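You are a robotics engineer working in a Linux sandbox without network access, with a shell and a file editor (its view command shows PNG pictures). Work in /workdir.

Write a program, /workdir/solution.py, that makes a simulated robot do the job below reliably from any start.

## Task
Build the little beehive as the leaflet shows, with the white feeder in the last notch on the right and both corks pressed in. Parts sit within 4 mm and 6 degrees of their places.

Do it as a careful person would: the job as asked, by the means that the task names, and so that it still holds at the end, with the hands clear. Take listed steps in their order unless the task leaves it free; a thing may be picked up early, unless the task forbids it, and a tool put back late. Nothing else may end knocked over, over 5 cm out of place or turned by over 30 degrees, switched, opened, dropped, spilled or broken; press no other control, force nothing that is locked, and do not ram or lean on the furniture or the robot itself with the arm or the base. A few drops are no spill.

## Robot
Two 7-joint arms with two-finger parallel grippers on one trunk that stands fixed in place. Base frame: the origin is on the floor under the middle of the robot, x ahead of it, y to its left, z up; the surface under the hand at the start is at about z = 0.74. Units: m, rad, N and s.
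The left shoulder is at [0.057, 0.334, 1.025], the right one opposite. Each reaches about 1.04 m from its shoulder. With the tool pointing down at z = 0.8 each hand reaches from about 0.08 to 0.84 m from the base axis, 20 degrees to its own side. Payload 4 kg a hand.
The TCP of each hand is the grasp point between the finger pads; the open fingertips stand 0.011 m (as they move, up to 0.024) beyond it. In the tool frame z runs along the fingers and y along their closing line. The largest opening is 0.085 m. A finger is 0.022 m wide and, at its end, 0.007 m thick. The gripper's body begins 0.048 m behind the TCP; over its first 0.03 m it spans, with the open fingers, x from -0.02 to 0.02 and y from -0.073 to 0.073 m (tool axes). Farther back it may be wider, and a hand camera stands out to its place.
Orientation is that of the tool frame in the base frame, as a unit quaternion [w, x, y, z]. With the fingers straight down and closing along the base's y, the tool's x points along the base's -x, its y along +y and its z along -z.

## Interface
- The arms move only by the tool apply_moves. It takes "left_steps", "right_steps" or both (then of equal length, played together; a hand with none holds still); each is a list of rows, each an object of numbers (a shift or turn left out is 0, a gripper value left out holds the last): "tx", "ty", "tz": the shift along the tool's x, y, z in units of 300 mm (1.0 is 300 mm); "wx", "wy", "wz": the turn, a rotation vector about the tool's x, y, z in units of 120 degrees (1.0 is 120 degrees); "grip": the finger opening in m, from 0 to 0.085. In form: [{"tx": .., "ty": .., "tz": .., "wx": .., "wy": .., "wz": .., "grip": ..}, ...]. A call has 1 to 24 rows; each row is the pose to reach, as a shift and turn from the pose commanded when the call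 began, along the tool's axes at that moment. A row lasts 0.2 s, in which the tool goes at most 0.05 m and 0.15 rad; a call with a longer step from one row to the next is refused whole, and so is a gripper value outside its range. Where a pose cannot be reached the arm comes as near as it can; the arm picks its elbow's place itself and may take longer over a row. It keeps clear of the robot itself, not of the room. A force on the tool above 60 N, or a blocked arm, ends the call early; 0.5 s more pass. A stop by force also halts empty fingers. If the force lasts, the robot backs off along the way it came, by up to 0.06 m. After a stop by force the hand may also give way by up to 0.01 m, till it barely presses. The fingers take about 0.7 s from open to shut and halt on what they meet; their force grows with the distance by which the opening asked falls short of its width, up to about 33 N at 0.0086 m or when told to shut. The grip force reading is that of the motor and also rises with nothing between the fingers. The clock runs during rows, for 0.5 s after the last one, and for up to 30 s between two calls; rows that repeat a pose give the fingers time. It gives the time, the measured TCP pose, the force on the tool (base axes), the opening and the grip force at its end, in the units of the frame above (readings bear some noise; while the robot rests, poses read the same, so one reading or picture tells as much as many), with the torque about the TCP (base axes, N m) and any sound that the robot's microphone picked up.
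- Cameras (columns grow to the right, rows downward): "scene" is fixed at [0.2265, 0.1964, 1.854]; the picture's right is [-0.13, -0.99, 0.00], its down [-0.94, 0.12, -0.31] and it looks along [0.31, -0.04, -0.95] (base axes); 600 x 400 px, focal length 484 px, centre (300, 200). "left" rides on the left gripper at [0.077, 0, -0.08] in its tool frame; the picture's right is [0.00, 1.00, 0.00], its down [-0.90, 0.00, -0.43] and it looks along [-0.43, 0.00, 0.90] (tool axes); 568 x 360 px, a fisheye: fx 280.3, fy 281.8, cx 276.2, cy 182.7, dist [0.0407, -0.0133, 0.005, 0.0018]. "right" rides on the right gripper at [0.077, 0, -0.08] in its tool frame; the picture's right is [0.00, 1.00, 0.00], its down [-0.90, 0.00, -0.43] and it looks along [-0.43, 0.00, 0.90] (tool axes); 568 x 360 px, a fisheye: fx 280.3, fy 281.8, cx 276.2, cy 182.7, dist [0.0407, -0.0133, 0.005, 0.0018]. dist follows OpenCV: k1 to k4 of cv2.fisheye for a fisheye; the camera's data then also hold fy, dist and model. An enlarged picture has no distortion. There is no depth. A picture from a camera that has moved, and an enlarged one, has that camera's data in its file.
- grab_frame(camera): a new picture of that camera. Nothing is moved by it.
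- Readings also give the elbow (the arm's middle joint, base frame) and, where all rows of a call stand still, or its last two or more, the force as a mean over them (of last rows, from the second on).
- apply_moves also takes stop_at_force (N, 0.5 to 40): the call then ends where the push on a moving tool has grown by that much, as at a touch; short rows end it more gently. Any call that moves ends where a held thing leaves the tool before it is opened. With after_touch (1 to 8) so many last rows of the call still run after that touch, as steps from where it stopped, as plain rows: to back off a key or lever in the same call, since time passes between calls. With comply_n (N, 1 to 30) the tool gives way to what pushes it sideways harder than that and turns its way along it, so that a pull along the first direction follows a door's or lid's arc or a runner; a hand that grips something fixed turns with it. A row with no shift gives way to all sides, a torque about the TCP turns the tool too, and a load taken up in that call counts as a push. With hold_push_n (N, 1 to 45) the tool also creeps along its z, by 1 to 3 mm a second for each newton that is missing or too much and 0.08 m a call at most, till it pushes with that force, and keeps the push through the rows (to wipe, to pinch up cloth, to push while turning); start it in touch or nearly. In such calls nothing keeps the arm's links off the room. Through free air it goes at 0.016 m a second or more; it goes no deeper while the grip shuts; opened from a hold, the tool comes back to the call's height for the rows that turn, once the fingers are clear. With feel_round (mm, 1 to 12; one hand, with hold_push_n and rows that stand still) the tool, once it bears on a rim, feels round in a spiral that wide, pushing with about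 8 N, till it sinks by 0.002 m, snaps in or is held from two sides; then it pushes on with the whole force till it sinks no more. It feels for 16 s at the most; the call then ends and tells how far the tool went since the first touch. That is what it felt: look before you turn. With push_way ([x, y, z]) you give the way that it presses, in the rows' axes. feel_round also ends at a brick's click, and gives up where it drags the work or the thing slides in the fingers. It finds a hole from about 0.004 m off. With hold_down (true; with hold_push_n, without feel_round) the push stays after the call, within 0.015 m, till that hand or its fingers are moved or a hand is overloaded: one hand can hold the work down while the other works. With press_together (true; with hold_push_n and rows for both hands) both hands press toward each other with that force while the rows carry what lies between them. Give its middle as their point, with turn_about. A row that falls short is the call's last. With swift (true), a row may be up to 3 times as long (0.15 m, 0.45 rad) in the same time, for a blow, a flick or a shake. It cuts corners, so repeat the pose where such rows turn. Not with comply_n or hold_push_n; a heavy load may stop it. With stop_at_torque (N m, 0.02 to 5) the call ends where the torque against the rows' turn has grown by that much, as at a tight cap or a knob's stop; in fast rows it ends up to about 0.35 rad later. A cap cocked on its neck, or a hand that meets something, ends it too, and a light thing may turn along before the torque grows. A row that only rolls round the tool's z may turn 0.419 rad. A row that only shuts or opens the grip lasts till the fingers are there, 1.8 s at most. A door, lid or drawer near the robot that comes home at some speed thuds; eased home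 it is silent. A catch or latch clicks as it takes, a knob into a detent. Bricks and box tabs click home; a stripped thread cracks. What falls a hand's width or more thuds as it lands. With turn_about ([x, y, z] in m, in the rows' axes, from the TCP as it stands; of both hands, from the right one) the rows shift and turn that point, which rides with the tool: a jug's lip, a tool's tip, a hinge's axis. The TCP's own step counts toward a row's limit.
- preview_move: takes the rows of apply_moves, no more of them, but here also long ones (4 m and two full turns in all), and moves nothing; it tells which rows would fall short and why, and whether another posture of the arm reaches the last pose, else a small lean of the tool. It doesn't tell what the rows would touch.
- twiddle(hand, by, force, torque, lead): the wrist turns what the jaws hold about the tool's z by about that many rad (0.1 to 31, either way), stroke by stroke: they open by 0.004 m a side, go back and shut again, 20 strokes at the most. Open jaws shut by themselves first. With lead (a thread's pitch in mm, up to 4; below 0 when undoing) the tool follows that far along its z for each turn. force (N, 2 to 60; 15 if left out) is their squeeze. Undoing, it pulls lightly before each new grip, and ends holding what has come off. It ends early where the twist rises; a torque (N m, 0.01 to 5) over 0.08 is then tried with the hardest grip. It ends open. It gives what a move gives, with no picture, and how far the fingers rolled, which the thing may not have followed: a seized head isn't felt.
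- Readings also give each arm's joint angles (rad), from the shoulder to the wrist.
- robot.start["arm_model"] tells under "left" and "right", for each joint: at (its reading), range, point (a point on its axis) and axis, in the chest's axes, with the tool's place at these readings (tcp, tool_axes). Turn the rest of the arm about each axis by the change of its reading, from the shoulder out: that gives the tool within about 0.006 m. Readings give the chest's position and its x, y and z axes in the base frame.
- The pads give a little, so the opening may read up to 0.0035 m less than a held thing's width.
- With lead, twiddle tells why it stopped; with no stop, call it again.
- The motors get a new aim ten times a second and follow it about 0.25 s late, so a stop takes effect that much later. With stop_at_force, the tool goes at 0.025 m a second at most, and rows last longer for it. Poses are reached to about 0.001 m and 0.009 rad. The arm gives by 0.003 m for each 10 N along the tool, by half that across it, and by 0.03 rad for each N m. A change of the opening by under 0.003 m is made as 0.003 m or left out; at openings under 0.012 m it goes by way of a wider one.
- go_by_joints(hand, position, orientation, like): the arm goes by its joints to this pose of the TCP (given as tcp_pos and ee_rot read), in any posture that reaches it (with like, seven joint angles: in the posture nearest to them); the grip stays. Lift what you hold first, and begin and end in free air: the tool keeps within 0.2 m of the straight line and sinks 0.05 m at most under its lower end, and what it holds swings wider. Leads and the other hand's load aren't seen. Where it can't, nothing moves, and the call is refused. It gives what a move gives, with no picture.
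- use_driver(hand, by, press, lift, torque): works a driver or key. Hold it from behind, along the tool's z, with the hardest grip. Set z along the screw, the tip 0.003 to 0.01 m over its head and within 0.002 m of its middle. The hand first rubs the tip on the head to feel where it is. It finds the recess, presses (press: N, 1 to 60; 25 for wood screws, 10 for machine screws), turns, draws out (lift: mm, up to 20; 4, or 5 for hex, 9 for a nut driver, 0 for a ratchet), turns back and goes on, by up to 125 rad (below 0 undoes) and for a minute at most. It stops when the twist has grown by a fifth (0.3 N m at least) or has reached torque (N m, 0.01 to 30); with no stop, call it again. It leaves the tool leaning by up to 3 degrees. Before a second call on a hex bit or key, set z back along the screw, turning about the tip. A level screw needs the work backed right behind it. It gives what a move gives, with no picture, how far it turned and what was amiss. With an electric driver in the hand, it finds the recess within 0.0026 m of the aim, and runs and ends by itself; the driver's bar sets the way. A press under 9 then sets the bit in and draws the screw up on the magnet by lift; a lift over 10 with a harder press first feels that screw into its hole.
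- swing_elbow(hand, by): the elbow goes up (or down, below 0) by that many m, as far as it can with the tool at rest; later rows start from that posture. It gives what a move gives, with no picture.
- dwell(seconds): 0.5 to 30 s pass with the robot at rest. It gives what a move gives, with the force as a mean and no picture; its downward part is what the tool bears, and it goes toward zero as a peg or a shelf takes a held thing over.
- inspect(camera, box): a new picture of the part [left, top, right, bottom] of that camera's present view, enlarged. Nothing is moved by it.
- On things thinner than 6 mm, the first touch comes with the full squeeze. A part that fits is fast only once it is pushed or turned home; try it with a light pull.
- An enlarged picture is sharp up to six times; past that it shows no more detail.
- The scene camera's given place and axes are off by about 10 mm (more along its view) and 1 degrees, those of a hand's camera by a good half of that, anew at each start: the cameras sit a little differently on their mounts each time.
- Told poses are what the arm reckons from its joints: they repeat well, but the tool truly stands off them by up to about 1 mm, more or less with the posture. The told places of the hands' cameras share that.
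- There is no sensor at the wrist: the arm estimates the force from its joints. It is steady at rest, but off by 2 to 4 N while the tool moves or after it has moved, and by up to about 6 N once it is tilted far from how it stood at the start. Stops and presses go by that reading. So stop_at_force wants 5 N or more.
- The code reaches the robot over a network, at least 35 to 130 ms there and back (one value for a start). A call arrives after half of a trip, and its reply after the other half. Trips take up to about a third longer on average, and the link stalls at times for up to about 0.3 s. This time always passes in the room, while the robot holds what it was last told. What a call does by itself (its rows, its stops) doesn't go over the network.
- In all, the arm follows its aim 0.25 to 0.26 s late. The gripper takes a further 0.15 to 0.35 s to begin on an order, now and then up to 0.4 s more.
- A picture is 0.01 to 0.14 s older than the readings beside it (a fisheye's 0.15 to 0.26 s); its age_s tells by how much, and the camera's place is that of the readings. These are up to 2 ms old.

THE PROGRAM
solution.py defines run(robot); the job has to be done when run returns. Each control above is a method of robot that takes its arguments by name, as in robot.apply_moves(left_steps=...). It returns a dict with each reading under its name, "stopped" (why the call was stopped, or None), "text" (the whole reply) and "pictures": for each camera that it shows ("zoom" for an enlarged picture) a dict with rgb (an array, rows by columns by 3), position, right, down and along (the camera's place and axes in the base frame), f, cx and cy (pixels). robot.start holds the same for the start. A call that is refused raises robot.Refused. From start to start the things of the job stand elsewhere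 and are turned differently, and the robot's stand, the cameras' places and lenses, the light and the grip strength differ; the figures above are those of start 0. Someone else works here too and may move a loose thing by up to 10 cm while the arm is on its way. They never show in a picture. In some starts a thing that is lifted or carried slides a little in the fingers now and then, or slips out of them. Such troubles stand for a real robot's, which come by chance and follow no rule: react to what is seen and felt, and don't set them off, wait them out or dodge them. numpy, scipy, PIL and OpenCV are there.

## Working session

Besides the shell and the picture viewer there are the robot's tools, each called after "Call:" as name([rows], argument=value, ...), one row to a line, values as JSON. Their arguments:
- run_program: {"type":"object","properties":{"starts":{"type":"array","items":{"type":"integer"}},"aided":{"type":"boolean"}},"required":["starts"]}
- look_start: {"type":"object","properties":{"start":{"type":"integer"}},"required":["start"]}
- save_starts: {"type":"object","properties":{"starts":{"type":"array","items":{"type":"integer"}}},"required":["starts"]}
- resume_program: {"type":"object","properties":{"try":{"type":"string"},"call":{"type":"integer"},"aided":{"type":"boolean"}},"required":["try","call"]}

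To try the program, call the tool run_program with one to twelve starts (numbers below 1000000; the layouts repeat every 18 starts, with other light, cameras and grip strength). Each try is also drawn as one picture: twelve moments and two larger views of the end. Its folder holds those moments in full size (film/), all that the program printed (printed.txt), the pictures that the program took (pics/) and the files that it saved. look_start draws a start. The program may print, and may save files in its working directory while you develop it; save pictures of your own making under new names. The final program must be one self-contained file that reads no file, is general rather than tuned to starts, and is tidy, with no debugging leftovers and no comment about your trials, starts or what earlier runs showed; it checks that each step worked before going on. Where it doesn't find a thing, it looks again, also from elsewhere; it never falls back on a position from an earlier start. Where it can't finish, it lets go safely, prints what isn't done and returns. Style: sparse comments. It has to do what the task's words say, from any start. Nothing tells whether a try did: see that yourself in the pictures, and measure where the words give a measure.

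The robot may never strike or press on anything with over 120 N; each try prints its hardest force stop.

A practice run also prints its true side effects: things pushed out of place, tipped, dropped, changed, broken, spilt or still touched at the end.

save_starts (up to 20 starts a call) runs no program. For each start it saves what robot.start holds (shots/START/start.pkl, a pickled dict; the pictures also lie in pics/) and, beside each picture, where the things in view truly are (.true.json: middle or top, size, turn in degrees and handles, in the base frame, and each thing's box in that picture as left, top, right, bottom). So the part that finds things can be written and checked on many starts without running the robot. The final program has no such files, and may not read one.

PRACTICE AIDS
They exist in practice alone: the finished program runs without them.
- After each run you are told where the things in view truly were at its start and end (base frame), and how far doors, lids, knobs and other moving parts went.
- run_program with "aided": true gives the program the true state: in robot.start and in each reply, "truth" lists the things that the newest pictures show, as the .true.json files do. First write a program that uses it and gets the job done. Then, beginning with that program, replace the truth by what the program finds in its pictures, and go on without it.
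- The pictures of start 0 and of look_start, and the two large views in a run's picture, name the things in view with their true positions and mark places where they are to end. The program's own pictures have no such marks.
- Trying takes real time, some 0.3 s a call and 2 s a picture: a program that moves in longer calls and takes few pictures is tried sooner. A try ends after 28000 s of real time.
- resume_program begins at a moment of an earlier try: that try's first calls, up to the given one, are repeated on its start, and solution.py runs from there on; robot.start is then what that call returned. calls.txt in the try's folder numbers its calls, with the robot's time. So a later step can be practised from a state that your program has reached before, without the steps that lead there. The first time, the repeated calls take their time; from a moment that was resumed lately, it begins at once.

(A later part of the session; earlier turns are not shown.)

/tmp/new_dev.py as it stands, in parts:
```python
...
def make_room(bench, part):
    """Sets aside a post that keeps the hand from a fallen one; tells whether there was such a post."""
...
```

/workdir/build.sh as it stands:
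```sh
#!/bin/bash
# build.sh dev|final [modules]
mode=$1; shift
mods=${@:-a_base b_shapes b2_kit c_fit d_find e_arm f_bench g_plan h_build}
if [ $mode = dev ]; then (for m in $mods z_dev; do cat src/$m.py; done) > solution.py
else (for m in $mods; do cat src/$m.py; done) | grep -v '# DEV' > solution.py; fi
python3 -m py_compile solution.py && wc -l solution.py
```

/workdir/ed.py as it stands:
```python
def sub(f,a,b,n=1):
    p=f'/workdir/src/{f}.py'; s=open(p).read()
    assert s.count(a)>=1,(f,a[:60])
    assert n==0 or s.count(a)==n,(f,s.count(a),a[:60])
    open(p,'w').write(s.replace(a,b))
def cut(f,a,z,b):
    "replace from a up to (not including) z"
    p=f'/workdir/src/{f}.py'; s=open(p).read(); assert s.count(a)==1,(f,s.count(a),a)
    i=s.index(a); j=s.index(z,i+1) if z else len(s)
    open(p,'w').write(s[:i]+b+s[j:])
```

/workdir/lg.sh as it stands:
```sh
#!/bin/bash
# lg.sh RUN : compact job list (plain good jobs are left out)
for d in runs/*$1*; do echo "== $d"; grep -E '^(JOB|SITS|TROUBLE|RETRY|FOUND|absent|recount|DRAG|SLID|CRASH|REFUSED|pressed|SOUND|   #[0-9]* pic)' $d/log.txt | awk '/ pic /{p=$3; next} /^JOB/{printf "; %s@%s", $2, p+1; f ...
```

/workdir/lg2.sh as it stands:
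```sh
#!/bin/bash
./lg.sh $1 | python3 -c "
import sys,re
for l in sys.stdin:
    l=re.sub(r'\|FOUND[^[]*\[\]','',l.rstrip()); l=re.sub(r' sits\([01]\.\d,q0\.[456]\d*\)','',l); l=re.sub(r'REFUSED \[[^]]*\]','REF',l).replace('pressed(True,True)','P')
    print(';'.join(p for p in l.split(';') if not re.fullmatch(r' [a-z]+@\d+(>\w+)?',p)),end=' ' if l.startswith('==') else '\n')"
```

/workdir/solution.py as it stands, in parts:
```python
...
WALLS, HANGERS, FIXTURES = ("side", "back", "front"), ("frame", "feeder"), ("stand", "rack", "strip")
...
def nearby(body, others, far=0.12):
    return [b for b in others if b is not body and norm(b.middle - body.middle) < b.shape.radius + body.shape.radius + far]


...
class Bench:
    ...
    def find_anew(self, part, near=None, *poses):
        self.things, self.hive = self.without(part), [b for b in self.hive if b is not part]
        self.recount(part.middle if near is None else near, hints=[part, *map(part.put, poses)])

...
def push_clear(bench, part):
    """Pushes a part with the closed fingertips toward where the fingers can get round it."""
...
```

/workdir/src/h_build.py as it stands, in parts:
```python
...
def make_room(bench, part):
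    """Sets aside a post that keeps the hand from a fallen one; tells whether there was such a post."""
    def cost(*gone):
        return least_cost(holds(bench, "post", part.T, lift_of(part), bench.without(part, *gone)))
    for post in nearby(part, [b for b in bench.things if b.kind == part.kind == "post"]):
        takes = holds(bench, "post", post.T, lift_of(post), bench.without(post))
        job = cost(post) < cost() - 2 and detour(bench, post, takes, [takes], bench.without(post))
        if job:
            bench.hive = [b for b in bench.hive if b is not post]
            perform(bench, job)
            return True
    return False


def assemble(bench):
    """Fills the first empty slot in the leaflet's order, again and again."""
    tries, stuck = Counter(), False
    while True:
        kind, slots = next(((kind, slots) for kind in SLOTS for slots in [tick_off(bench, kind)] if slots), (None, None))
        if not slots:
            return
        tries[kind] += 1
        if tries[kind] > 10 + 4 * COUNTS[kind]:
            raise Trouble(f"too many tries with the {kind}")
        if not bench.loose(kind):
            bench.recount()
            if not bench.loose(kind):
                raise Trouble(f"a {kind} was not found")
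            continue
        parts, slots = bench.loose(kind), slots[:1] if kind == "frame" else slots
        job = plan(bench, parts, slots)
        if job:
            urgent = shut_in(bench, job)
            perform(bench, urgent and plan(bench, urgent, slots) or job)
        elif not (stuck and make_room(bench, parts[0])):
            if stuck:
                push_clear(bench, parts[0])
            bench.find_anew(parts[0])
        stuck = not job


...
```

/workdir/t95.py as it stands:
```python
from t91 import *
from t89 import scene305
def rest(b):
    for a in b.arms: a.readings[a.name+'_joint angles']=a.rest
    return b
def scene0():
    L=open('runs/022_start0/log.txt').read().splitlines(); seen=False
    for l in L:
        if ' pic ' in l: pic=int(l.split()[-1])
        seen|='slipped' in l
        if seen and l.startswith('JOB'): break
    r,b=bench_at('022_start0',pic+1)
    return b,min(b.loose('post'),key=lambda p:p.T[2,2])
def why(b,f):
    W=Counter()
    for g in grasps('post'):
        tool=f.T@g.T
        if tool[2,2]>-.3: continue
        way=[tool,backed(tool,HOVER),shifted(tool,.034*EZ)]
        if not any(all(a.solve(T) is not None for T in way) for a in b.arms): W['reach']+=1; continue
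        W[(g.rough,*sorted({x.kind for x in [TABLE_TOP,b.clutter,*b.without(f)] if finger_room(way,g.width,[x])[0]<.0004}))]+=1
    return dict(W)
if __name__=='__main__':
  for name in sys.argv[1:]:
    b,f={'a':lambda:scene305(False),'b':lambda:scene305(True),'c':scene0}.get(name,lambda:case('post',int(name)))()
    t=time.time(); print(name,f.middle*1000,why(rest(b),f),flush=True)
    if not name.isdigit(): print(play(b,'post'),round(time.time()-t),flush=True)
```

View /workdir/v/m.png

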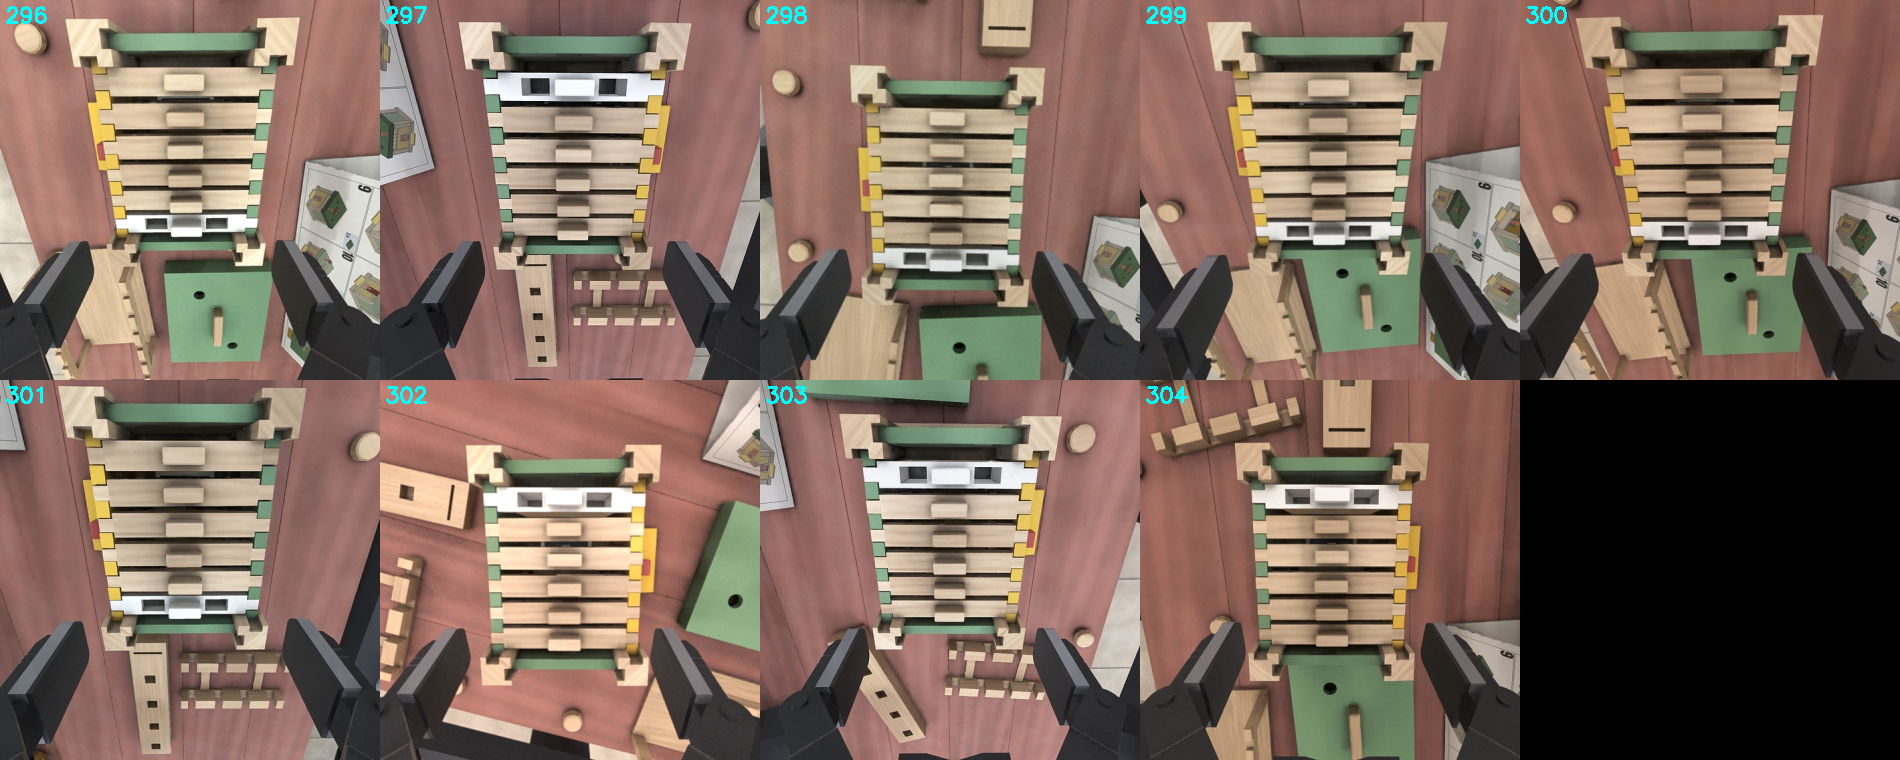

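```bash
cd /workdir && for i in $(seq 280); do pgrep -f "^python3 t15.py" >/dev/null || break; sleep 2; done; grep "^[0-9]" /tmp/mc/new.txt; diff <(grep JOB /tmp/mc/old.txt) <(grep JOB /tmp/mc/new.txt) | head -50
```

```text
0 839 69 {}
1 897 89 {}
2 888 120 {}
3 894 84 {'DRAG [ 0.   -0.04  0.  ]': 1}
4 913 84 {}
104,125d103
< JOB gate [ 0.716 -0.002  0.743] to table left 8.0 0.045 [16. 16.]
< JOB screen [ 0.38  -0.073  0.749] to floor left 1.6 0.011 [0. 0.]
< JOB post [0.475 0.109 0.807] to floor left 1.2 0.03 [0. 0.]
< JOB post [0.698 0.411 0.807] to floor left 1.2 0.03 [0. 0.]
< JOB post [0.692 0.229 0.807] to floor left 1.2 0.03 [0. 0.]
< JOB post [0.74  0.263 0.755] to table left 5.5 0.03 [15. 15.]
< JOB post [0.548 0.402 0.755] to floor left 3.4 0.03 [40. 50.]
< JOB side [0.469 0.231 0.796] to floor left 1.8 0.012 [0. 0.]
< JOB side [0.419 0.234 0.796] to floor right 1.8 0.012 [0. 0.]
< JOB back [0.519 0.229 0.796] to floor right 1.3 0.012 [15. 15.]
< JOB front [0.367 0.236 0.796] to floor right 1.2 0.012 [0. 0.]
< JOB gate [0.452 0.466 0.744] to rack right 5.5 0.045 [34. 25.]
< JOB gate [0.387 0.28  0.774] to front left 2.6 0.0178 [45. 20.]
< JOB frame [ 0.399 -0.293  0.805] to floor right 2.1 0.011800000000000001 [1. 0.]
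< JOB frame [ 0.395 -0.452  0.804] to floor right 3.9 0.011800000000000001 [0. 0.]
< JOB frame [ 0.396 -0.412  0.805] to floor right 3.9 0.011800000000000001 [0. 0.]
< JOB frame [ 0.398 -0.332  0.804] to floor right 3.9 0.011800000000000001 [0. 0.]
< JOB frame [ 0.397 -0.372  0.805] to floor right 3.6 0.011800000000000001 [0. 0.]
< JOB feeder [ 0.395 -0.492  0.805] to floor right 3.6 0.011800000000000001 [0. 0.]
< JOB roof [ 0.592 -0.442  0.767] to floor right 1.1 0.016 [0. 0.]
< JOB cork [ 0.395 -0.18   0.752] to roof left 2.1 0.03 [15. 15.]
< JOB cork [0.362 0.039 0.751] to roof right 2.2 0.03 [15. 15.]
```

```bash
cd /workdir; ps aux | grep "t15\|t9" | cut -c1-150; tail -3 /tmp/mc/old.txt; tail -3 /tmp/mc/new.txt; which py-spy
```

```text
agent    18512  0.0  0.0   7696  3276 ?        S    23:04   0:00 timeout 1500 python3 t15.py 0 1 2 3 4 5 6 7 8 9 10 11 12 13 14 15 16 17
agent    18515  0.0  0.0   7696  3260 ?        S    23:04   0:00 timeout 1500 python3 t15.py 0 1 2 3 4 5 6 7 8 9 10 11 12 13 14 15 16 17
agent    18583  0.0  0.0   4320  2648 ?        S    23:14   0:00 grep t15\|t9
JOB cork [0.362 0.039 0.751] to roof right 2.2 0.03 [15. 15.]
Stopped: a cork is not pressed home. Not done: pressing the corks.
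5 951 120 {}
JOB cork [0.512 0.157 0.752] to roof right 2.2 0.03 [15. 15.]
Stopped: a cork is not pressed home. Not done: pressing the corks.
4 913 84 {}which: no py-spy in (/usr/local/sbin:/usr/local/bin:/usr/sbin:/usr/bin:/sbin:/bin)
```

```bash
sleep 570; grep -c "^[0-9]" /tmp/mc/old.txt /tmp/mc/new.txt
```

```text
/tmp/mc/old.txt:11
/tmp/mc/new.txt:10
```

```bash
cd /workdir && for i in $(seq 280); do pgrep -f "^timeout 1500" >/dev/null || break; sleep 2; done; grep "^[0-9]" /tmp/mc/new.txt | tr '\n' ';'; diff <(grep JOB /tmp/mc/old.txt) <(grep JOB /tmp/mc/new.txt) | head -30
```

```text
0 839 69 {};1 897 89 {};2 888 120 {};3 894 84 {'DRAG [ 0.   -0.04  0.  ]': 1};4 913 84 {};5 951 127 {};6 944 154 {};7 824 99 {};8 909 139 {};9 823 92 {};10 872 107 {};11 874 124 {};12 907 114 {};272,291d271
< JOB screen [0.293 0.031 0.75 ] to floor right 1.6 0.011 [0. 0.]
< JOB post [0.602 0.505 0.807] to floor left 1.2 0.03 [0. 0.]
< JOB post [0.593 0.366 0.807] to floor left 1.2 0.03 [0. 0.]
< JOB post [0.381 0.504 0.808] to floor left 1.2 0.03 [0. 0.]
< JOB post [0.221 0.367 0.807] to floor right 1.3 0.03 [15. 15.]
< JOB side [0.413 0.31  0.796] to floor left 1.9 0.012 [0. 0.]
< JOB side [0.363 0.311 0.796] to floor left 2.0 0.012 [0. 0.]
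< JOB back [0.463 0.309 0.796] to floor left 1.2 0.012 [0. 0.]
< JOB front [0.31  0.312 0.796] to floor right 1.5 0.012 [15. 15.]
< JOB gate [0.643 0.122 0.744] to strip left 7.7 0.045 [14. 60.]
< JOB gate [0.535 0.225 0.779] to front left 4.2 0.0178 [0. 1.]
< JOB frame [ 0.307 -0.189  0.804] to floor left 2.0 0.011800000000000001 [0. 0.]
< JOB frame [ 0.312 -0.228  0.804] to floor left 3.8 0.011800000000000001 [0. 0.]
< JOB frame [ 0.318 -0.268  0.804] to floor left 3.9 0.011800000000000001 [0. 0.]
< JOB frame [ 0.329 -0.347  0.804] to floor right 4.1 0.011800000000000001 [15. 15.]
< JOB frame [ 0.324 -0.308  0.804] to floor right 3.8 0.011800000000000001 [15. 15.]
< JOB feeder [ 0.335 -0.387  0.804] to floor right 3.8 0.011800000000000001 [15. 15.]
< JOB roof [ 0.527 -0.345  0.766] to floor right 1.2 0.016 [0. 0.]
< JOB cork [ 0.258 -0.069  0.751] to roof left 2.2 0.03 [15. 15.]
< JOB cork [0.392 0.179 0.751] to roof right 2.4 0.03 [15. 15.]
```

```bash
cd /workdir && ./build.sh dev; (V=1 SOL=/tmp/new_dev.py timeout 1400 python3 t15.py 13 14 15 16 17 > /tmp/mc/new2.txt 2>&1; V=1 SOL=/tmp/old/solution.py timeout 1400 python3 t15.py 13 14 15 16 17 > /tmp/mc/old2.txt 2>&1) > /dev/null 2>&1 &
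sleep 1
```

```text
2406 solution.py
```

Call:
resume_program(try="033_start305", call=197)

```text
start 305: the program ran to its end; ended at 2127 s after 937 calls; force stops 0; side effects: none; picture: runs/034_start305/film.png
truly, at the start (base frame, m): hive floor middle [0.651, -0.063, 0.753], turned -89.0 degrees; floor screen middle [0.442, 0.049, 0.748], turned -93.0 degrees; corner post middle [0.679, 0.185, 0.823], turned 92.0 degrees; corner post middle [0.74, 0.097, 0.807], turned -105.0 degrees; corner post middle [0.776, 0.341, 0.807], turned -163.0 degrees; corner post middle [0.761, 0.405, 0.807], turned 159.0 degrees; hive front middle [0.442, 0.316, 0.796], turned -118.0 degrees; hive back middle [0.577, 0.243, 0.796], turned -118.0 degrees; hive side middle [0.489, 0.291, 0.796], turned -118.0 degrees; hive side middle [0.533, 0.267, 0.796], turned -118.0 degrees; entrance gate middle [0.532, 0.107, 0.743], turned 102.0 degrees; comb frame middle [0.456, -0.244, 0.804], turned -90.0 degrees; comb frame middle [0.456, -0.284, 0.804], turned -90.0 degrees; comb frame middle [0.456, -0.324, 0.804], turned -90.0 degrees; comb frame middle [0.456, -0.364, 0.804], turned -90.0 degrees; comb frame middle [0.456, -0.404, 0.804], turned -90.0 degrees
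truly, at the end (base frame, m): hive floor middle [0.651, -0.063, 0.753], turned -89.0 degrees; floor screen middle [0.668, -0.063, 0.768], turned -89.0 degrees; corner post middle [0.735, 0.036, 0.819], turned -179.0 degrees; corner post middle [0.598, 0.033, 0.819], turned -89.0 degrees; corner post middle [0.739, -0.158, 0.819], turned 91.0 degrees; corner post middle [0.603, -0.161, 0.819], turned 1.0 degrees; hive front middle [0.594, -0.064, 0.816], turned -89.0 degrees; hive back middle [0.74, -0.061, 0.816], turned -89.0 degrees; hive side middle [0.672, -0.163, 0.816], turned -179.0 degrees; hive side middle [0.667, 0.037, 0.816], turned -179.0 degrees; entrance gate middle [0.582, -0.065, 0.8], turned -89.0 degrees; comb frame middle [0.668, -0.021, 0.834], turned -89.0 degrees; comb frame middle [0.669, -0.048, 0.834], turned -89.0 degrees; comb frame middle [0.669, -0.076, 0.834], turned -89.0 degrees; comb frame middle [0.67, -0.105, 0.834], turned -89.0 degrees; comb frame middle [0.667, 0.008, 0.834], turned 91.0 degrees
The hive is built.
```

```bash
cd /workdir; grep "JOB\|TROUBLE\|RETRY\|DRAG\|pressed" runs/034_start305/log.txt | cut -c1-110; ./lg2.sh 034_; grep "^[0-9]" /tmp/mc/new2.txt /tmp/mc/old2.txt | tr '\n' ';'; diff <(grep JOB /tmp/mc/old2.txt) <(grep JOB /tmp/mc/new2.txt) | head -30
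```

```text
JOB post [0.736 0.035 0.819] to strip left 2.5 0.03 [15. 15.]
JOB post [0.81  0.039 0.755] to table left 6.4 0.03 [30. 30.]
JOB post [0.681 0.186 0.822] to floor left 1.3 0.03 [15. 15.]
JOB post [0.452 0.146 0.755] to floor left 3.8 0.03 [40. 50.]
TROUBLE the post is not where it was
JOB post [0.411 0.085 0.753] to floor left 4.1 0.03 [40. 50.]
JOB side [0.536 0.267 0.795] to floor left 2.4 0.012 [15. 15.]
JOB side [0.491 0.29  0.795] to floor right 2.4 0.012 [15. 15.]
RETRY side 0.1059740295917273
JOB back [0.58  0.243 0.795] to floor right 2.1 0.012 [30. 30.]
JOB front [0.445 0.316 0.794] to floor left 1.3 0.012 [15. 15.]
JOB gate [0.534 0.108 0.743] to table right 7.7 0.045 [6. 6.]
JOB gate [0.452 0.114 0.744] to strip left 5.5 0.045 [34. 40.]
TROUBLE a part slipped out
DRAG [0.02  0.035 0.   ]
JOB gate [0.602 0.107 0.743] to table left 10.9 0.045 [27. 26.]
JOB gate [ 0.452 -0.014  0.744] to strip left 5.4 0.045 [34. 40.]
JOB gate [0.681 0.121 0.778] to front right 2.4 0.0178 [20. 20.]
JOB frame [ 0.456 -0.404  0.804] to floor right 2.3 0.011800000000000001 [15. 15.]
JOB frame [ 0.457 -0.244  0.803] to floor left 4.1 0.011800000000000001 [15. 15.]
JOB frame [ 0.455 -0.244  0.804] to floor left 4.1 0.011800000000000001 [15. 15.]
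JOB frame [ 0.455 -0.283  0.804] to floor right 4.1 0.011800000000000001 [15. 15.]
JOB frame [ 0.455 -0.323  0.804] to floor right 4.1 0.011800000000000001 [15. 15.]
JOB frame [ 0.455 -0.363  0.804] to floor right 3.8 0.011800000000000001 [0. 0.]
JOB feeder [ 0.454 -0.443  0.804] to floor right 3.7 0.011800000000000001 [0. 0.]
TROUBLE a part slipped out
JOB feeder [ 0.455 -0.443  0.805] to floor right 3.7 0.011800000000000001 [0. 0.]
JOB roof [ 0.671 -0.369  0.767] to floor right 1.3 0.016 [15. 15.]
JOB cork [ 0.439 -0.095  0.751] to roof left 2.2 0.03 [15. 15.]
JOB cork [0.361 0.051 0.751] to roof right 2.2 0.03 [15. 15.]
pressed True True [ 1.28  -0.115  0.621]
pressed True True [0.499 0.039 0.437]
== runs/034_start305   |recount []; post@39 slid(-6,21,1°); post@51 |TROUBLE the post is not where it was |recount []; post@59 slid(-3,2,-0°); side@69 slid(-2,6,0°); side@84 slid(-2,6,0°) RETRY(106) slid(-0,0,-0°); back@102 slid(-5,8,0°) slid(2,-3,0°); gate@136>strip |SOUND 'thud' |TROUBLE a part slipped out |recount [] |recount [] |DRAG [0.02  0.035 0.   ] |recount []; gate@171>front |REF; frame@191 |absent ['feeder'] |recount []; frame@197 slid(-2,4,1°) slid(-1,-3,-0°); frame@219 slid(-1,5,-0°); feeder@241 |TROUBLE a part slipped out |recount []; roof@258 slid(1,3,0°) slid(-1,-3,-0°); cork@275>roof P P
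/tmp/mc/new2.txt:13 879 100 {};/tmp/mc/new2.txt:14 845 96 {};/tmp/mc/new2.txt:15 928 90 {};/tmp/mc/new2.txt:16 855 73 {'DRAG [-0.    0.11  0.  ]': 1};/tmp/mc/new2.txt:17 907 79 {};/tmp/mc/old2.txt:13 879 72 {};/tmp/mc/old2.txt:14 845 75 {};/tmp/mc/old2.txt:15 928 79 {};/tmp/mc/old2.txt:16 855 76 {'DRAG [-0.    0.11  0.  ]': 1};/tmp/mc/old2.txt:17 907 84 {};
```

```bash
cd /workdir && python3 - <<'EOF'
from ed import *
sub('h_build','''        elif not (stuck and make_room(bench, parts[0])):
            if stuck:
                push_clear(bench, parts[0])
            bench.find_anew(parts[0])
''','''        elif not stuck:
            bench.find_anew(parts[0])
        elif not make_room(bench, parts[0]):
            push_clear(bench, parts[0])
            bench.find_anew(parts[0])
''')
sub('h_build','''    for post in nearby(part, [b for b in bench.things if b.kind == part.kind == "post"]):
''','''    if part.kind != "post" or any(b.kind in WALLS for b in bench.hive):
        return False
    for post in nearby(part, [b for b in bench.things if b.kind == "post"]):
''')
EOF
(timeout 300 python3 t95.py a b > /tmp/mc/a.txt 2>&1 &); timeout 300 python3 t95.py c > /tmp/mc/b.txt 2>&1; for i in $(seq 100); do pgrep -f "^timeout 300" >/dev/null || break; sleep 2; done; grep -h "^(" /tmp/mc/a.txt /tmp/mc/b.txt; grep -h Error /tmp/mc/a.txt /tmp/mc/b.txt; ./build.sh final; grep -n "DEV\|note(\|keep(\|open(\|truth" solution.py; diff /tmp/solution_033.py solution.py; df -h /workdir | tail -1
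```

```text
(True, ['p>table', 'p>floor', 'p>floor']) 14
(True, ['p>strip', 'p>table', 'p>floor', 'p>floor']) 42
(True, ['p>floor', 'p>floor']) 6
2352 solution.py
1572a1573
>         found += [g for across in (EX, EY) for z in (14, 110) for g in pinches(z * EZ, across, 30, 4, aslant[4:-2], 2)]
2165c2166
<             for tilt in (0, 0.3, 0.6):
---
>             for tilt in (0, 0.3, -0.3, 0.6):
2168c2169,2170
<                 path = [shifted(T, d + 0.006 * EZ) for d in (0.06 * EZ, 0, stroke / 2, stroke, stroke + 0.06 * EZ)]
---
>                 steps = np.linspace(0, stroke, int(far / 0.04) + 2)
>                 path = [shifted(T, d + 0.006 * EZ) for d in (0.06 * EZ, *steps, stroke + 0.06 * EZ)]
2172c2174
<                         options.append((min(after, 10) + tilt + 0.01 / margin + 5 * far - 40 * free, arm, T, stroke))
---
>                         options.append((min(after, 10) + abs(tilt) + 0.01 / margin + 5 * far - 40 * free, arm, T, stroke))
2254a2257,2281
> def shut_in(bench, job):
>     """The loose parts of the same kind that a job would make much harder to take."""
>     kind, moved = job.part.kind, job.part.put(job.place.rest(job.part.kind))
> 
>     def cost(part, beside):
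>         return least_cost(holds(bench, kind, part.T, lift_of(part), [beside, *bench.without(part, job.part)]))
>     return [b for b in nearby(moved, bench.loose(kind)) if b is not job.part and cost(b, moved) > cost(b, job.part) + 2]
> 
> 
> def make_room(bench, part):
>     """Sets aside a post that keeps the hand from a fallen one; tells whether there was such a post."""
>     def cost(*gone):
>         return least_cost(holds(bench, "post", part.T, lift_of(part), bench.without(part, *gone)))
>     if part.kind != "post" or any(b.kind in WALLS for b in bench.hive):
>         return False
>     for post in nearby(part, [b for b in bench.things if b.kind == "post"]):
>         takes = holds(bench, "post", post.T, lift_of(post), bench.without(post))
>         job = cost(post) < cost() - 2 and detour(bench, post, takes, [takes], bench.without(post))
>         if job:
>             bench.hive = [b for b in bench.hive if b is not post]
>             perform(bench, job)
>             return True
>     return False
> 
> 
2270c2297,2298
<         job = plan(bench, bench.loose(kind), slots[:1] if kind == "frame" else slots)
---
>         parts, slots = bench.loose(kind), slots[:1] if kind == "frame" else slots
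>         job = plan(bench, parts, slots)
2272,2276c2300,2306
<             perform(bench, job)
<         else:
<             if stuck:
<                 push_clear(bench, bench.loose(kind)[0])
<             bench.find_anew(bench.loose(kind)[0])
---
>             urgent = shut_in(bench, job)
>             perform(bench, urgent and plan(bench, urgent, slots) or job)
>         elif not stuck:
>             bench.find_anew(parts[0])
>         elif not make_room(bench, parts[0]):
>             push_clear(bench, parts[0])
>             bench.find_anew(parts[0])
/dev/vda        252G   15G   67G  19% /
```

Call:
run_program(starts=[306,307,308,309,310,311,312,313,314,323])

```text
start 306: the program ran to its end; ended at 1237 s after 713 calls; force stops 0; side effects: none; picture: runs/035_start306/film.png
truly, at the start (base frame, m): hive floor middle [0.605, 0.081, 0.753], turned -179.0 degrees; floor screen middle [0.426, 0.102, 0.748], turned -97.0 degrees; corner post middle [0.571, 0.518, 0.807], turned -38.0 degrees; corner post middle [0.378, 0.358, 0.807], turned -165.0 degrees; corner post middle [0.735, 0.544, 0.807], turned 83.0 degrees; corner post middle [0.482, 0.496, 0.807], turned -48.0 degrees; hive front middle [0.454, 0.357, 0.796], turned -95.0 degrees; hive back middle [0.607, 0.345, 0.796], turned -95.0 degrees; hive side middle [0.507, 0.353, 0.796], turned -95.0 degrees; hive side middle [0.557, 0.349, 0.796], turned -95.0 degrees; entrance gate middle [0.656, -0.062, 0.749], turned 88.0 degrees; comb frame middle [0.461, -0.131, 0.804], turned -90.0 degrees; comb frame middle [0.461, -0.171, 0.804], turned -90.0 degrees; comb frame middle [0.461, -0.211, 0.804], turned -90.0 degrees; comb frame middle [0.461, -0.251, 0.804], turned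 -90.0 degrees; comb frame middle [0.46, -0.291, 0.804], turned -90.0 degrees
truly, at the end (base frame, m): hive floor middle [0.606, 0.081, 0.753], turned -179.0 degrees; floor screen middle [0.606, 0.063, 0.768], turned -179.0 degrees; corner post middle [0.51, -0.006, 0.819], turned 1.0 degrees; corner post middle [0.702, 0.132, 0.819], turned -179.0 degrees; corner post middle [0.704, -0.004, 0.819], turned 91.0 degrees; corner post middle [0.508, 0.13, 0.819], turned -90.0 degrees; hive front middle [0.605, 0.137, 0.816], turned -179.0 degrees; hive back middle [0.607, -0.009, 0.816], turned -180.0 degrees; hive side middle [0.506, 0.061, 0.816], turned -90.0 degrees; hive side middle [0.706, 0.063, 0.816], turned -89.0 degrees; entrance gate middle [0.606, 0.149, 0.8], turned -179.0 degrees; comb frame middle [0.676, 0.063, 0.834], turned -179.0 degrees; comb frame middle [0.648, 0.062, 0.834], turned 1.0 degrees; comb frame middle [0.62, 0.063, 0.834], turned -179.0 degrees; comb frame middle [0.592, 0.063, 0.834], turned -179.0 degrees; comb frame middle [0.565, 0.063, 0.834], turned 1.0 degrees
The hive is built.

start 307: the program ran to its end; ended at 1398 s after 813 calls; force stops 0; side effects: none; picture: runs/035_start307/film.png
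truly, at the start (base frame, m): hive floor middle [0.552, 0.1, 0.753], turned -90.0 degrees; floor screen middle [0.384, 0.123, 0.748], turned -79.0 degrees; corner post middle [0.584, 0.543, 0.807], turned -177.0 degrees; corner post middle [0.469, 0.27, 0.807], turned -31.0 degrees; corner post middle [0.556, 0.477, 0.755], turned -74.0 degrees; corner post middle [0.439, 0.601, 0.755], turned 91.0 degrees; hive front middle [0.364, 0.377, 0.796], turned -92.0 degrees; hive back middle [0.517, 0.369, 0.796], turned -91.0 degrees; hive side middle [0.417, 0.375, 0.796], turned -92.0 degrees; hive side middle [0.467, 0.373, 0.796], turned -92.0 degrees; entrance gate middle [0.727, 0.162, 0.743], turned 175.0 degrees; comb frame middle [0.41, -0.092, 0.804], turned -85.0 degrees; comb frame middle [0.414, -0.132, 0.804], turned -85.0 degrees; comb frame middle [0.417, -0.172, 0.804], turned -85.0 degrees; comb frame middle [0.42, -0.211, 0.804], turned -85.0 degrees; comb frame middle [0.424, -0.251, 0.804], turned -85.0 degrees
truly, at the end (base frame, m): hive floor middle [0.552, 0.1, 0.753], turned -90.0 degrees; floor screen middle [0.57, 0.1, 0.768], turned -90.0 degrees; corner post middle [0.638, 0.197, 0.819], turned -180.0 degrees; corner post middle [0.502, 0.197, 0.819], turned -90.0 degrees; corner post middle [0.502, 0.003, 0.819], turned 0.0 degrees; corner post middle [0.638, 0.003, 0.819], turned 91.0 degrees; hive front middle [0.496, 0.1, 0.816], turned -90.0 degrees; hive back middle [0.641, 0.1, 0.816], turned -90.0 degrees; hive side middle [0.57, 0.2, 0.816], turned 180.0 degrees; hive side middle [0.57, 0.0, 0.816], turned 180.0 degrees; entrance gate middle [0.484, 0.099, 0.8], turned -90.0 degrees; comb frame middle [0.57, 0.17, 0.834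], turned -90.0 degrees; comb frame middle [0.57, 0.142, 0.834], turned -90.0 degrees; comb frame middle [0.57, 0.114, 0.834], turned -90.0 degrees; comb frame middle [0.57, 0.086, 0.834], turned -90.0 degrees; comb frame middle [0.57, 0.059, 0.834], turned -90.0 degrees
The hive is built.

start 308: the program ran to its end; ended at 1410 s after 793 calls; force stops 0; side effects: none; picture: runs/035_start308/film.png
truly, at the start (base frame, m): hive floor middle [0.502, 0.05, 0.753], turned -90.0 degrees; floor screen middle [0.342, 0.116, 0.748], turned -88.0 degrees; corner post middle [0.642, 0.25, 0.807], turned 161.0 degrees; corner post middle [0.482, 0.515, 0.807], turned -80.0 degrees; corner post middle [0.657, 0.457, 0.807], turned 169.0 degrees; corner post middle [0.653, 0.363, 0.807], turned 42.0 degrees; hive front middle [0.36, 0.312, 0.796], turned -80.0 degrees; hive back middle [0.51, 0.337, 0.796], turned -80.0 degrees; hive side middle [0.412, 0.32, 0.796], turned -80.0 degrees; hive side middle [0.461, 0.329, 0.796], turned -80.0 degrees; entrance gate middle [0.73, 0.046, 0.743], turned 144.0 degrees; comb frame middle [0.352, -0.129, 0.804], turned -92.0 degrees; comb frame middle [0.35, -0.169, 0.804], turned -92.0 degrees; comb frame middle [0.348, -0.209, 0.804], turned -92.0 degrees; comb frame middle [0.347, -0.249, 0.804], turned -92.0 degrees; comb frame middle [0.345, -0.289, 0.804], turned -92.0 degrees
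truly, at the end (base frame, m): hive floor middle [0.502, 0.05, 0.753], turned -90.0 degrees; floor screen middle [0.52, 0.05, 0.768], turned -90.0 degrees; corner post middle [0.588, 0.146, 0.819], turned -180.0 degrees; corner post middle [0.452, 0.147, 0.819], turned -90.0 degrees; corner post middle [0.588, -0.048, 0.819], turned 90.0 degrees; corner post middle [0.452, -0.047, 0.819], turned -1.0 degrees; hive front middle [0.446, 0.05, 0.816], turned -90.0 degrees; hive back middle [0.592, 0.05, 0.816], turned -90.0 degrees; hive side middle [0.521, 0.149, 0.816], turned 180.0 degrees; hive side middle [0.521, -0.05, 0.816], turned 180.0 degrees; entrance gate middle [0.434, 0.049, 0.8], turned -90.0 degrees; comb frame middle [0.521, 0.12, 0.834], turned -90.0 degrees; comb frame middle [0.52, 0.092, 0.834], turned -90.0 degrees; hive roof middle [0.521, 0.05, 0.89], turned -90.0 degrees; feed hole cork middle [0.487, 0.12, 0.899], turned 61.0 degrees; feed hole cork middle [0.554, -0.02, 0.899], turned 62.0 degrees
The hive is built.

start 309: the program ran to its end; ended at 1358 s after 772 calls; force stops 0; side effects: none; picture: runs/035_start309/film.png
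truly, at the start (base frame, m): hive floor middle [0.558, -0.031, 0.753], turned -88.0 degrees; floor screen middle [0.379, 0.011, 0.748], turned -97.0 degrees; corner post middle [0.697, 0.438, 0.807], turned 93.0 degrees; corner post middle [0.542, 0.452, 0.807], turned 42.0 degrees; corner post middle [0.511, 0.396, 0.807], turned 88.0 degrees; corner post middle [0.449, 0.155, 0.807], turned -15.0 degrees; hive front middle [0.393, 0.287, 0.796], turned -96.0 degrees; hive back middle [0.546, 0.271, 0.796], turned -96.0 degrees; hive side middle [0.446, 0.282, 0.796], turned -96.0 degrees; hive side middle [0.496, 0.277, 0.796], turned -96.0 degrees; entrance gate middle [0.344, 0.25, 0.743], turned -1.0 degrees; comb frame middle [0.397, -0.233, 0.804], turned -86.0 degrees; comb frame middle [0.4, -0.272, 0.804], turned -86.0 degrees; comb frame middle [0.403, -0.312, 0.804], turned -86.0 degrees; comb frame middle [0.406, -0.352, 0.804], turned -86.0 degrees; comb frame middle [0.409, -0.392, 0.804], turned -86.0 degrees
truly, at the end (base frame, m): hive floor middle [0.558, -0.031, 0.753], turned -88.0 degrees; floor screen middle [0.576, -0.03, 0.768], turned -88.0 degrees; corner post middle [0.511, -0.129, 0.819], turned 2.0 degrees; corner post middle [0.505, 0.065, 0.819], turned -88.0 degrees; corner post middle [0.641, 0.069, 0.819], turned -178.0 degrees; corner post middle [0.647, -0.125, 0.819], turned 92.0 degrees; hive front middle [0.503, -0.032, 0.816], turned -88.0 degrees; hive back middle [0.648, -0.028, 0.816], turned -88.0 degrees; hive side middle [0.58, -0.13, 0.816], turned -178.0 degrees; hive side middle [0.574, 0.07, 0.816], turned -178.0 degrees; entrance gate middle [0.49, -0.033, 0.8], turned -88.0 degrees; comb frame middle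 [0.575, 0.04, 0.834], turned -88.0 degrees; comb frame middle [0.575, 0.013, 0.834], turned -89.0 degrees; comb frame middle [0.576, -0.016, 0.834], turned -88.0 degrees; comb frame middle [0.578, -0.072, 0.834], turned -88.0 degrees; comb frame middle [0.577, -0.044, 0.834], turned -88.0 degrees
The hive is built.

start 310: the program ran to its end; ended at 1384 s after 799 calls; force stops 0; side effects: none; picture: runs/035_start310/film.png
truly, at the start (base frame, m): hive floor middle [0.669, 0.018, 0.753], turned -85.0 degrees; floor screen middle [0.471, 0.056, 0.748], turned -179.0 degrees; corner post middle [0.903, 0.347, 0.755], turned 39.0 degrees; corner post middle [0.532, 0.458, 0.807], turned -168.0 degrees; corner post middle [0.596, 0.203, 0.807], turned 106.0 degrees; corner post middle [0.676, 0.575, 0.807], turned 15.0 degrees; hive front middle [0.451, 0.349, 0.796], turned -91.0 degrees; hive back middle [0.605, 0.347, 0.796], turned -91.0 degrees; hive side middle [0.505, 0.349, 0.796], turned -91.0 degrees; hive side middle [0.555, 0.348, 0.796], turned -91.0 degrees; entrance gate middle [0.413, 0.191, 0.743], turned 49.0 degrees; comb frame middle [0.446, -0.128, 0.804], turned -88.0 degrees; comb frame middle [0.448, -0.168, 0.804], turned -88.0 degrees; comb frame middle [0.449, -0.208, 0.804], turned -88.0 degrees; comb frame middle [0.45, -0.248, 0.804], turned -88.0 degrees; comb frame middle [0.451, -0.288, 0.804], turned -88.0 degrees
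truly, at the end (base frame, m): hive floor middle [0.67, 0.018, 0.753], turned -85.0 degrees; floor screen middle [0.688, 0.019, 0.768], turned -85.0 degrees; corner post middle [0.764, -0.071, 0.819], turned 95.0 degrees; corner post middle [0.612, 0.11, 0.819], turned -85.0 degrees; corner post middle [0.747, 0.122, 0.819], turned -175.0 degrees; corner post middle [0.628, -0.083, 0.819], turned 5.0 degrees; hive front middle [0.614, 0.014, 0.816], turned -85.0 degrees; hive back middle [0.759, 0.026, 0.816], turned -85.0 degrees; hive side middle [0.697, -0.08, 0.816], turned -175.0 degrees; hive side middle [0.68, 0.119, 0.816], turned -175.0 degrees; entrance gate middle [0.602, 0.012, 0.8], turned -85.0 degrees; comb frame middle [0.682, 0.09, 0.834], turned -85.0 degrees; comb frame middle [0.685, 0.062, 0.834], turned -85.0 degrees; hive roof middle [0.688, 0.02, 0.89], turned 95.0 degrees; feed hole cork middle [0.728, -0.047, 0.899], turned 57.0 degrees; feed hole cork middle [0.649, 0.086, 0.899], turned -2.0 degrees
The hive is built.

start 311: the program ran to its end; ended at 1477 s after 847 calls; force stops 0; side effects: none; picture: runs/035_start311/film.png
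truly, at the start (base frame, m): hive floor middle [0.544, -0.054, 0.753], turned -89.0 degrees; floor screen middle [0.381, -0.073, 0.748], turned -87.0 degrees; corner post middle [0.699, 0.411, 0.807], turned -32.0 degrees; corner post middle [0.741, 0.263, 0.755], turned -80.0 degrees; corner post middle [0.693, 0.229, 0.807], turned 88.0 degrees; corner post middle [0.476, 0.109, 0.807], turned -179.0 degrees; hive front middle [0.367, 0.235, 0.796], turned -93.0 degrees; hive back middle [0.52, 0.229, 0.796], turned -93.0 degrees; hive side middle [0.42, 0.233, 0.796], turned -93.0 degrees; hive side middle [0.47, 0.231, 0.796], turned -93.0 degrees; entrance gate middle [0.716, -0.002, 0.743], turned 29.0 degrees; comb frame middle [0.4, -0.292, 0.804], turned -91.0 degrees; comb frame middle [0.399, -0.332, 0.804], turned -91.0 degrees; comb frame middle [0.398, -0.372, 0.804], turned -91.0 degrees; comb frame middle [0.398, -0.412, 0.804], turned -91.0 degrees; comb frame middle [0.397, -0.452, 0.804], turned -91.0 degrees
truly, at the end (base frame, m): hive floor middle [0.544, -0.054, 0.753], turned -89.0 degrees; floor screen middle [0.562, -0.054, 0.768], turned -89.0 degrees; corner post middle [0.492, 0.042, 0.819], turned -89.0 degrees; corner post middle [0.632, -0.15, 0.819], turned 91.0 degrees; corner post middle [0.496, -0.152, 0.819], turned 1.0 degrees; corner post middle [0.628, 0.044, 0.819], turned -178.0 degrees; hive front middle [0.488, -0.055, 0.816], turned -89.0 degrees; hive back middle [0.633, -0.052, 0.816], turned -89.0 degrees; hive side middle [0.565, -0.154, 0.816], turned -179.0 degrees; hive side middle [0.561, 0.046, 0.816], turned -179.0 degrees; entrance gate middle [0.476, -0.055, 0.8], turned -89.0 degrees; comb frame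 middle [0.56, 0.016, 0.834], turned -89.0 degrees; comb frame middle [0.561, -0.011, 0.834], turned -89.0 degrees; comb frame middle [0.562, -0.04, 0.834], turned -89.0 degrees; comb frame middle [0.563, -0.096, 0.834], turned -89.0 degrees; comb frame middle [0.563, -0.068, 0.834], turned -89.0 degrees
The hive is built.

start 312: the program ran to its end; ended at 1398 s after 779 calls; force stops 0; side effects: none; picture: runs/035_start312/film.png
truly, at the start (base frame, m): hive floor middle [0.493, 0.01, 0.753], turned -91.0 degrees; floor screen middle [0.315, -0.016, 0.748], turned -92.0 degrees; corner post middle [0.552, 0.319, 0.77], turned -75.0 degrees; corner post middle [0.431, 0.423, 0.807], turned 91.0 degrees; corner post middle [0.53, 0.466, 0.807], turned -49.0 degrees; corner post middle [0.652, -0.04, 0.807], turned -120.0 degrees; hive front middle [0.317, 0.303, 0.796], turned -101.0 degrees; hive back middle [0.467, 0.273, 0.796], turned -101.0 degrees; hive side middle [0.369, 0.292, 0.796], turned -101.0 degrees; hive side middle [0.418, 0.283, 0.796], turned -101.0 degrees; entrance gate middle [0.536, 0.269, 0.743], turned -133.0 degrees; comb frame middle [0.362, -0.223, 0.804], turned -92.0 degrees; comb frame middle [0.361, -0.263, 0.804], turned -92.0 degrees; comb frame middle [0.359, -0.303, 0.804], turned -92.0 degrees; comb frame middle [0.357, -0.343, 0.804], turned -92.0 degrees; comb frame middle [0.355, -0.383, 0.804], turned -92.0 degrees
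truly, at the end (base frame, m): hive floor middle [0.493, 0.01, 0.753], turned -91.0 degrees; floor screen middle [0.511, 0.01, 0.768], turned -91.0 degrees; corner post middle [0.577, -0.088, 0.819], turned 89.0 degrees; corner post middle [0.441, -0.085, 0.819], turned -1.0 degrees; corner post middle [0.581, 0.106, 0.819], turned 179.0 degrees; corner post middle [0.445, 0.109, 0.819], turned -91.0 degrees; hive front middle [0.436, 0.012, 0.816], turned -91.0 degrees; hive back middle [0.582, 0.008, 0.816], turned -91.0 degrees; hive side middle [0.513, 0.11, 0.816], turned 179.0 degrees; hive side middle [0.509, -0.09, 0.816], turned 179.0 degrees; entrance gate middle [0.424, 0.013, 0.8], turned -91.0 degrees; comb frame middle [0.513, 0.08, 0.834], turned -91.0 degrees; comb frame middle [0.512, 0.051, 0.834], turned -91.0 degrees; comb frame middle [0.511, 0.024, 0.834], turned -91.0 degrees; comb frame middle [0.511, -0.004, 0.834], turned -92.0 degrees; comb frame middle [0.51, -0.031, 0.834], turned -91.0 degrees
The hive is built.

start 313: the program ran to its end; ended at 1303 s after 738 calls; force stops 0; side effects: none; picture: runs/035_start313/film.png
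truly, at the start (base frame, m): hive floor middle [0.564, 0.079, 0.753], turned -91.0 degrees; floor screen middle [0.378, 0.097, 0.748], turned -177.0 degrees; corner post middle [0.484, 0.545, 0.807], turned -59.0 degrees; corner post middle [0.587, 0.6, 0.807], turned -95.0 degrees; corner post middle [0.725, 0.224, 0.807], turned 87.0 degrees; corner post middle [0.708, 0.01, 0.807], turned 74.0 degrees; hive front middle [0.389, 0.363, 0.796], turned -99.0 degrees; hive back middle [0.541, 0.341, 0.796], turned -99.0 degrees; hive side middle [0.442, 0.355, 0.796], turned -99.0 degrees; hive side middle [0.491, 0.348, 0.796], turned -99.0 degrees; entrance gate middle [0.763, 0.465, 0.743], turned -18.0 degrees; comb frame middle [0.409, -0.111, 0.804], turned -93.0 degrees; comb frame middle [0.408, -0.151, 0.804], turned -93.0 degrees; comb frame middle [0.406, -0.191, 0.804], turned -93.0 degrees; comb frame middle [0.404, -0.231, 0.804], turned -93.0 degrees; comb frame middle [0.402, -0.271, 0.804], turned -93.0 degrees
truly, at the end (base frame, m): hive floor middle [0.564, 0.079, 0.753], turned -91.0 degrees; floor screen middle [0.583, 0.079, 0.768], turned 89.0 degrees; corner post middle [0.516, 0.176, 0.819], turned -90.0 degrees; corner post middle [0.652, 0.175, 0.819], turned 179.0 degrees; corner post middle [0.513, -0.018, 0.819], turned -1.0 degrees; corner post middle [0.649, -0.019, 0.819], turned 90.0 degrees; hive front middle [0.509, 0.08, 0.816], turned -91.0 degrees; hive back middle [0.653, 0.078, 0.816], turned -91.0 degrees; hive side middle [0.584, 0.178, 0.816], turned 179.0 degrees; hive side middle [0.582, -0.021, 0.816], turned 179.0 degrees; entrance gate middle [0.496, 0.079, 0.8], turned -91.0 degrees; comb frame middle [0.583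, 0.149, 0.834], turned -91.0 degrees; comb frame middle [0.583, 0.121, 0.834], turned -91.0 degrees; comb frame middle [0.582, 0.093, 0.834], turned -91.0 degrees; comb frame middle [0.582, 0.065, 0.834], turned -91.0 degrees; comb frame middle [0.582, 0.036, 0.834], turned -90.0 degrees
The hive is built.

start 314: the program ran to its end; ended at 1356 s after 761 calls; force stops 0; side effects: none; picture: runs/035_start314/film.png
truly, at the start (base frame, m): hive floor middle [0.552, 0.0, 0.753], turned -90.0 degrees; floor screen middle [0.368, -0.034, 0.748], turned -67.0 degrees; corner post middle [0.695, 0.305, 0.807], turned -1.0 degrees; corner post middle [0.441, 0.159, 0.807], turned 94.0 degrees; corner post middle [0.496, 0.454, 0.807], turned 42.0 degrees; corner post middle [0.697, 0.444, 0.807], turned 63.0 degrees; hive front middle [0.377, 0.259, 0.796], turned -88.0 degrees; hive back middle [0.53, 0.265, 0.796], turned -88.0 degrees; hive side middle [0.43, 0.261, 0.796], turned -88.0 degrees; hive side middle [0.48, 0.263, 0.796], turned -88.0 degrees; entrance gate middle [0.408, 0.415, 0.743], turned 120.0 degrees; comb frame middle [0.408, -0.218, 0.804], turned -86.0 degrees; comb frame middle [0.411, -0.258, 0.804], turned -86.0 degrees; comb frame middle [0.414, -0.298, 0.804], turned -86.0 degrees; comb frame middle [0.417, -0.338, 0.804], turned -86.0 degrees; comb frame middle [0.42, -0.378, 0.804], turned -86.0 degrees
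truly, at the end (base frame, m): hive floor middle [0.552, 0.0, 0.753], turned -90.0 degrees; floor screen middle [0.57, -0.001, 0.768], turned -90.0 degrees; corner post middle [0.502, 0.097, 0.819], turned -90.0 degrees; corner post middle [0.638, -0.097, 0.819], turned 90.0 degrees; corner post middle [0.502, -0.097, 0.819], turned 0.0 degrees; corner post middle [0.638, 0.097, 0.819], turned -180.0 degrees; hive front middle [0.497, 0.0, 0.816], turned -90.0 degrees; hive back middle [0.641, 0.0, 0.816], turned -90.0 degrees; hive side middle [0.571, -0.1, 0.816], turned 180.0 degrees; hive side middle [0.571, 0.1, 0.816], turned 180.0 degrees; entrance gate middle [0.484, 0.0, 0.8], turned -90.0 degrees; comb frame middle [0.57, 0.07, 0.834], turned -90.0 degrees; comb frame middle [0.571, 0.042, 0.834], turned -90.0 degrees; comb frame middle [0.57, 0.014, 0.834], turned -90.0 degrees; comb frame middle [0.571, -0.042, 0.834], turned -90.0 degrees; comb frame middle [0.571, -0.014, 0.834], turned -90.0 degrees
The hive is built.

start 323: the program ran to its end; ended at 1398 s after 793 calls; force stops 0; side effects: none; picture: runs/035_start323/film.png
truly, at the start (base frame, m): hive floor middle [0.651, -0.063, 0.753], turned -89.0 degrees; floor screen middle [0.442, 0.049, 0.748], turned -93.0 degrees; corner post middle [0.679, 0.185, 0.823], turned 92.0 degrees; corner post middle [0.74, 0.097, 0.807], turned -105.0 degrees; corner post middle [0.776, 0.341, 0.807], turned -163.0 degrees; corner post middle [0.761, 0.405, 0.807], turned 159.0 degrees; hive front middle [0.442, 0.316, 0.796], turned -118.0 degrees; hive back middle [0.577, 0.243, 0.796], turned -118.0 degrees; hive side middle [0.489, 0.291, 0.796], turned -118.0 degrees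; hive side middle [0.533, 0.267, 0.796], turned -118.0 degrees; entrance gate middle [0.532, 0.107, 0.743], turned 102.0 degrees; comb frame middle [0.456, -0.244, 0.804], turned -90.0 degrees; comb frame middle [0.456, -0.284, 0.804], turned -90.0 degrees; comb frame middle [0.456, -0.324, 0.804], turned -90.0 degrees; comb frame middle [0.456, -0.364, 0.804], turned -90.0 degrees; comb frame middle [0.456, -0.404, 0.804], turned -90.0 degrees
truly, at the end (base frame, m): hive floor middle [0.651, -0.063, 0.753], turned -89.0 degrees; floor screen middle [0.668, -0.063, 0.768], turned -89.0 degrees; corner post middle [0.739, -0.158, 0.819], turned 91.0 degrees; corner post middle [0.599, 0.033, 0.819], turned -90.0 degrees; corner post middle [0.735, 0.035, 0.819], turned -179.0 degrees; corner post middle [0.603, -0.161, 0.819], turned 2.0 degrees; hive front middle [0.594, -0.064, 0.816], turned -89.0 degrees; hive back middle [0.74, -0.061, 0.816], turned -89.0 degrees; hive side middle [0.672, -0.162, 0.816], turned -179.0 degrees; hive side middle [0.667, 0.037, 0.816], turned -179.0 degrees; entrance gate middle [0.582, -0.065, 0.8], turned -89.0 degrees; comb frame middle [0.668, 0.007, 0.834], turned -89.0 degrees; comb frame middle [0.669, -0.076, 0.834], turned -89.0 degrees; comb frame middle [0.669, -0.105, 0.834], turned -89.0 degrees; comb frame middle [0.669, -0.021, 0.834], turned 91.0 degrees; comb frame middle [0.668, -0.049, 0.834], turned -89.0 degrees
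The hive is built.
```

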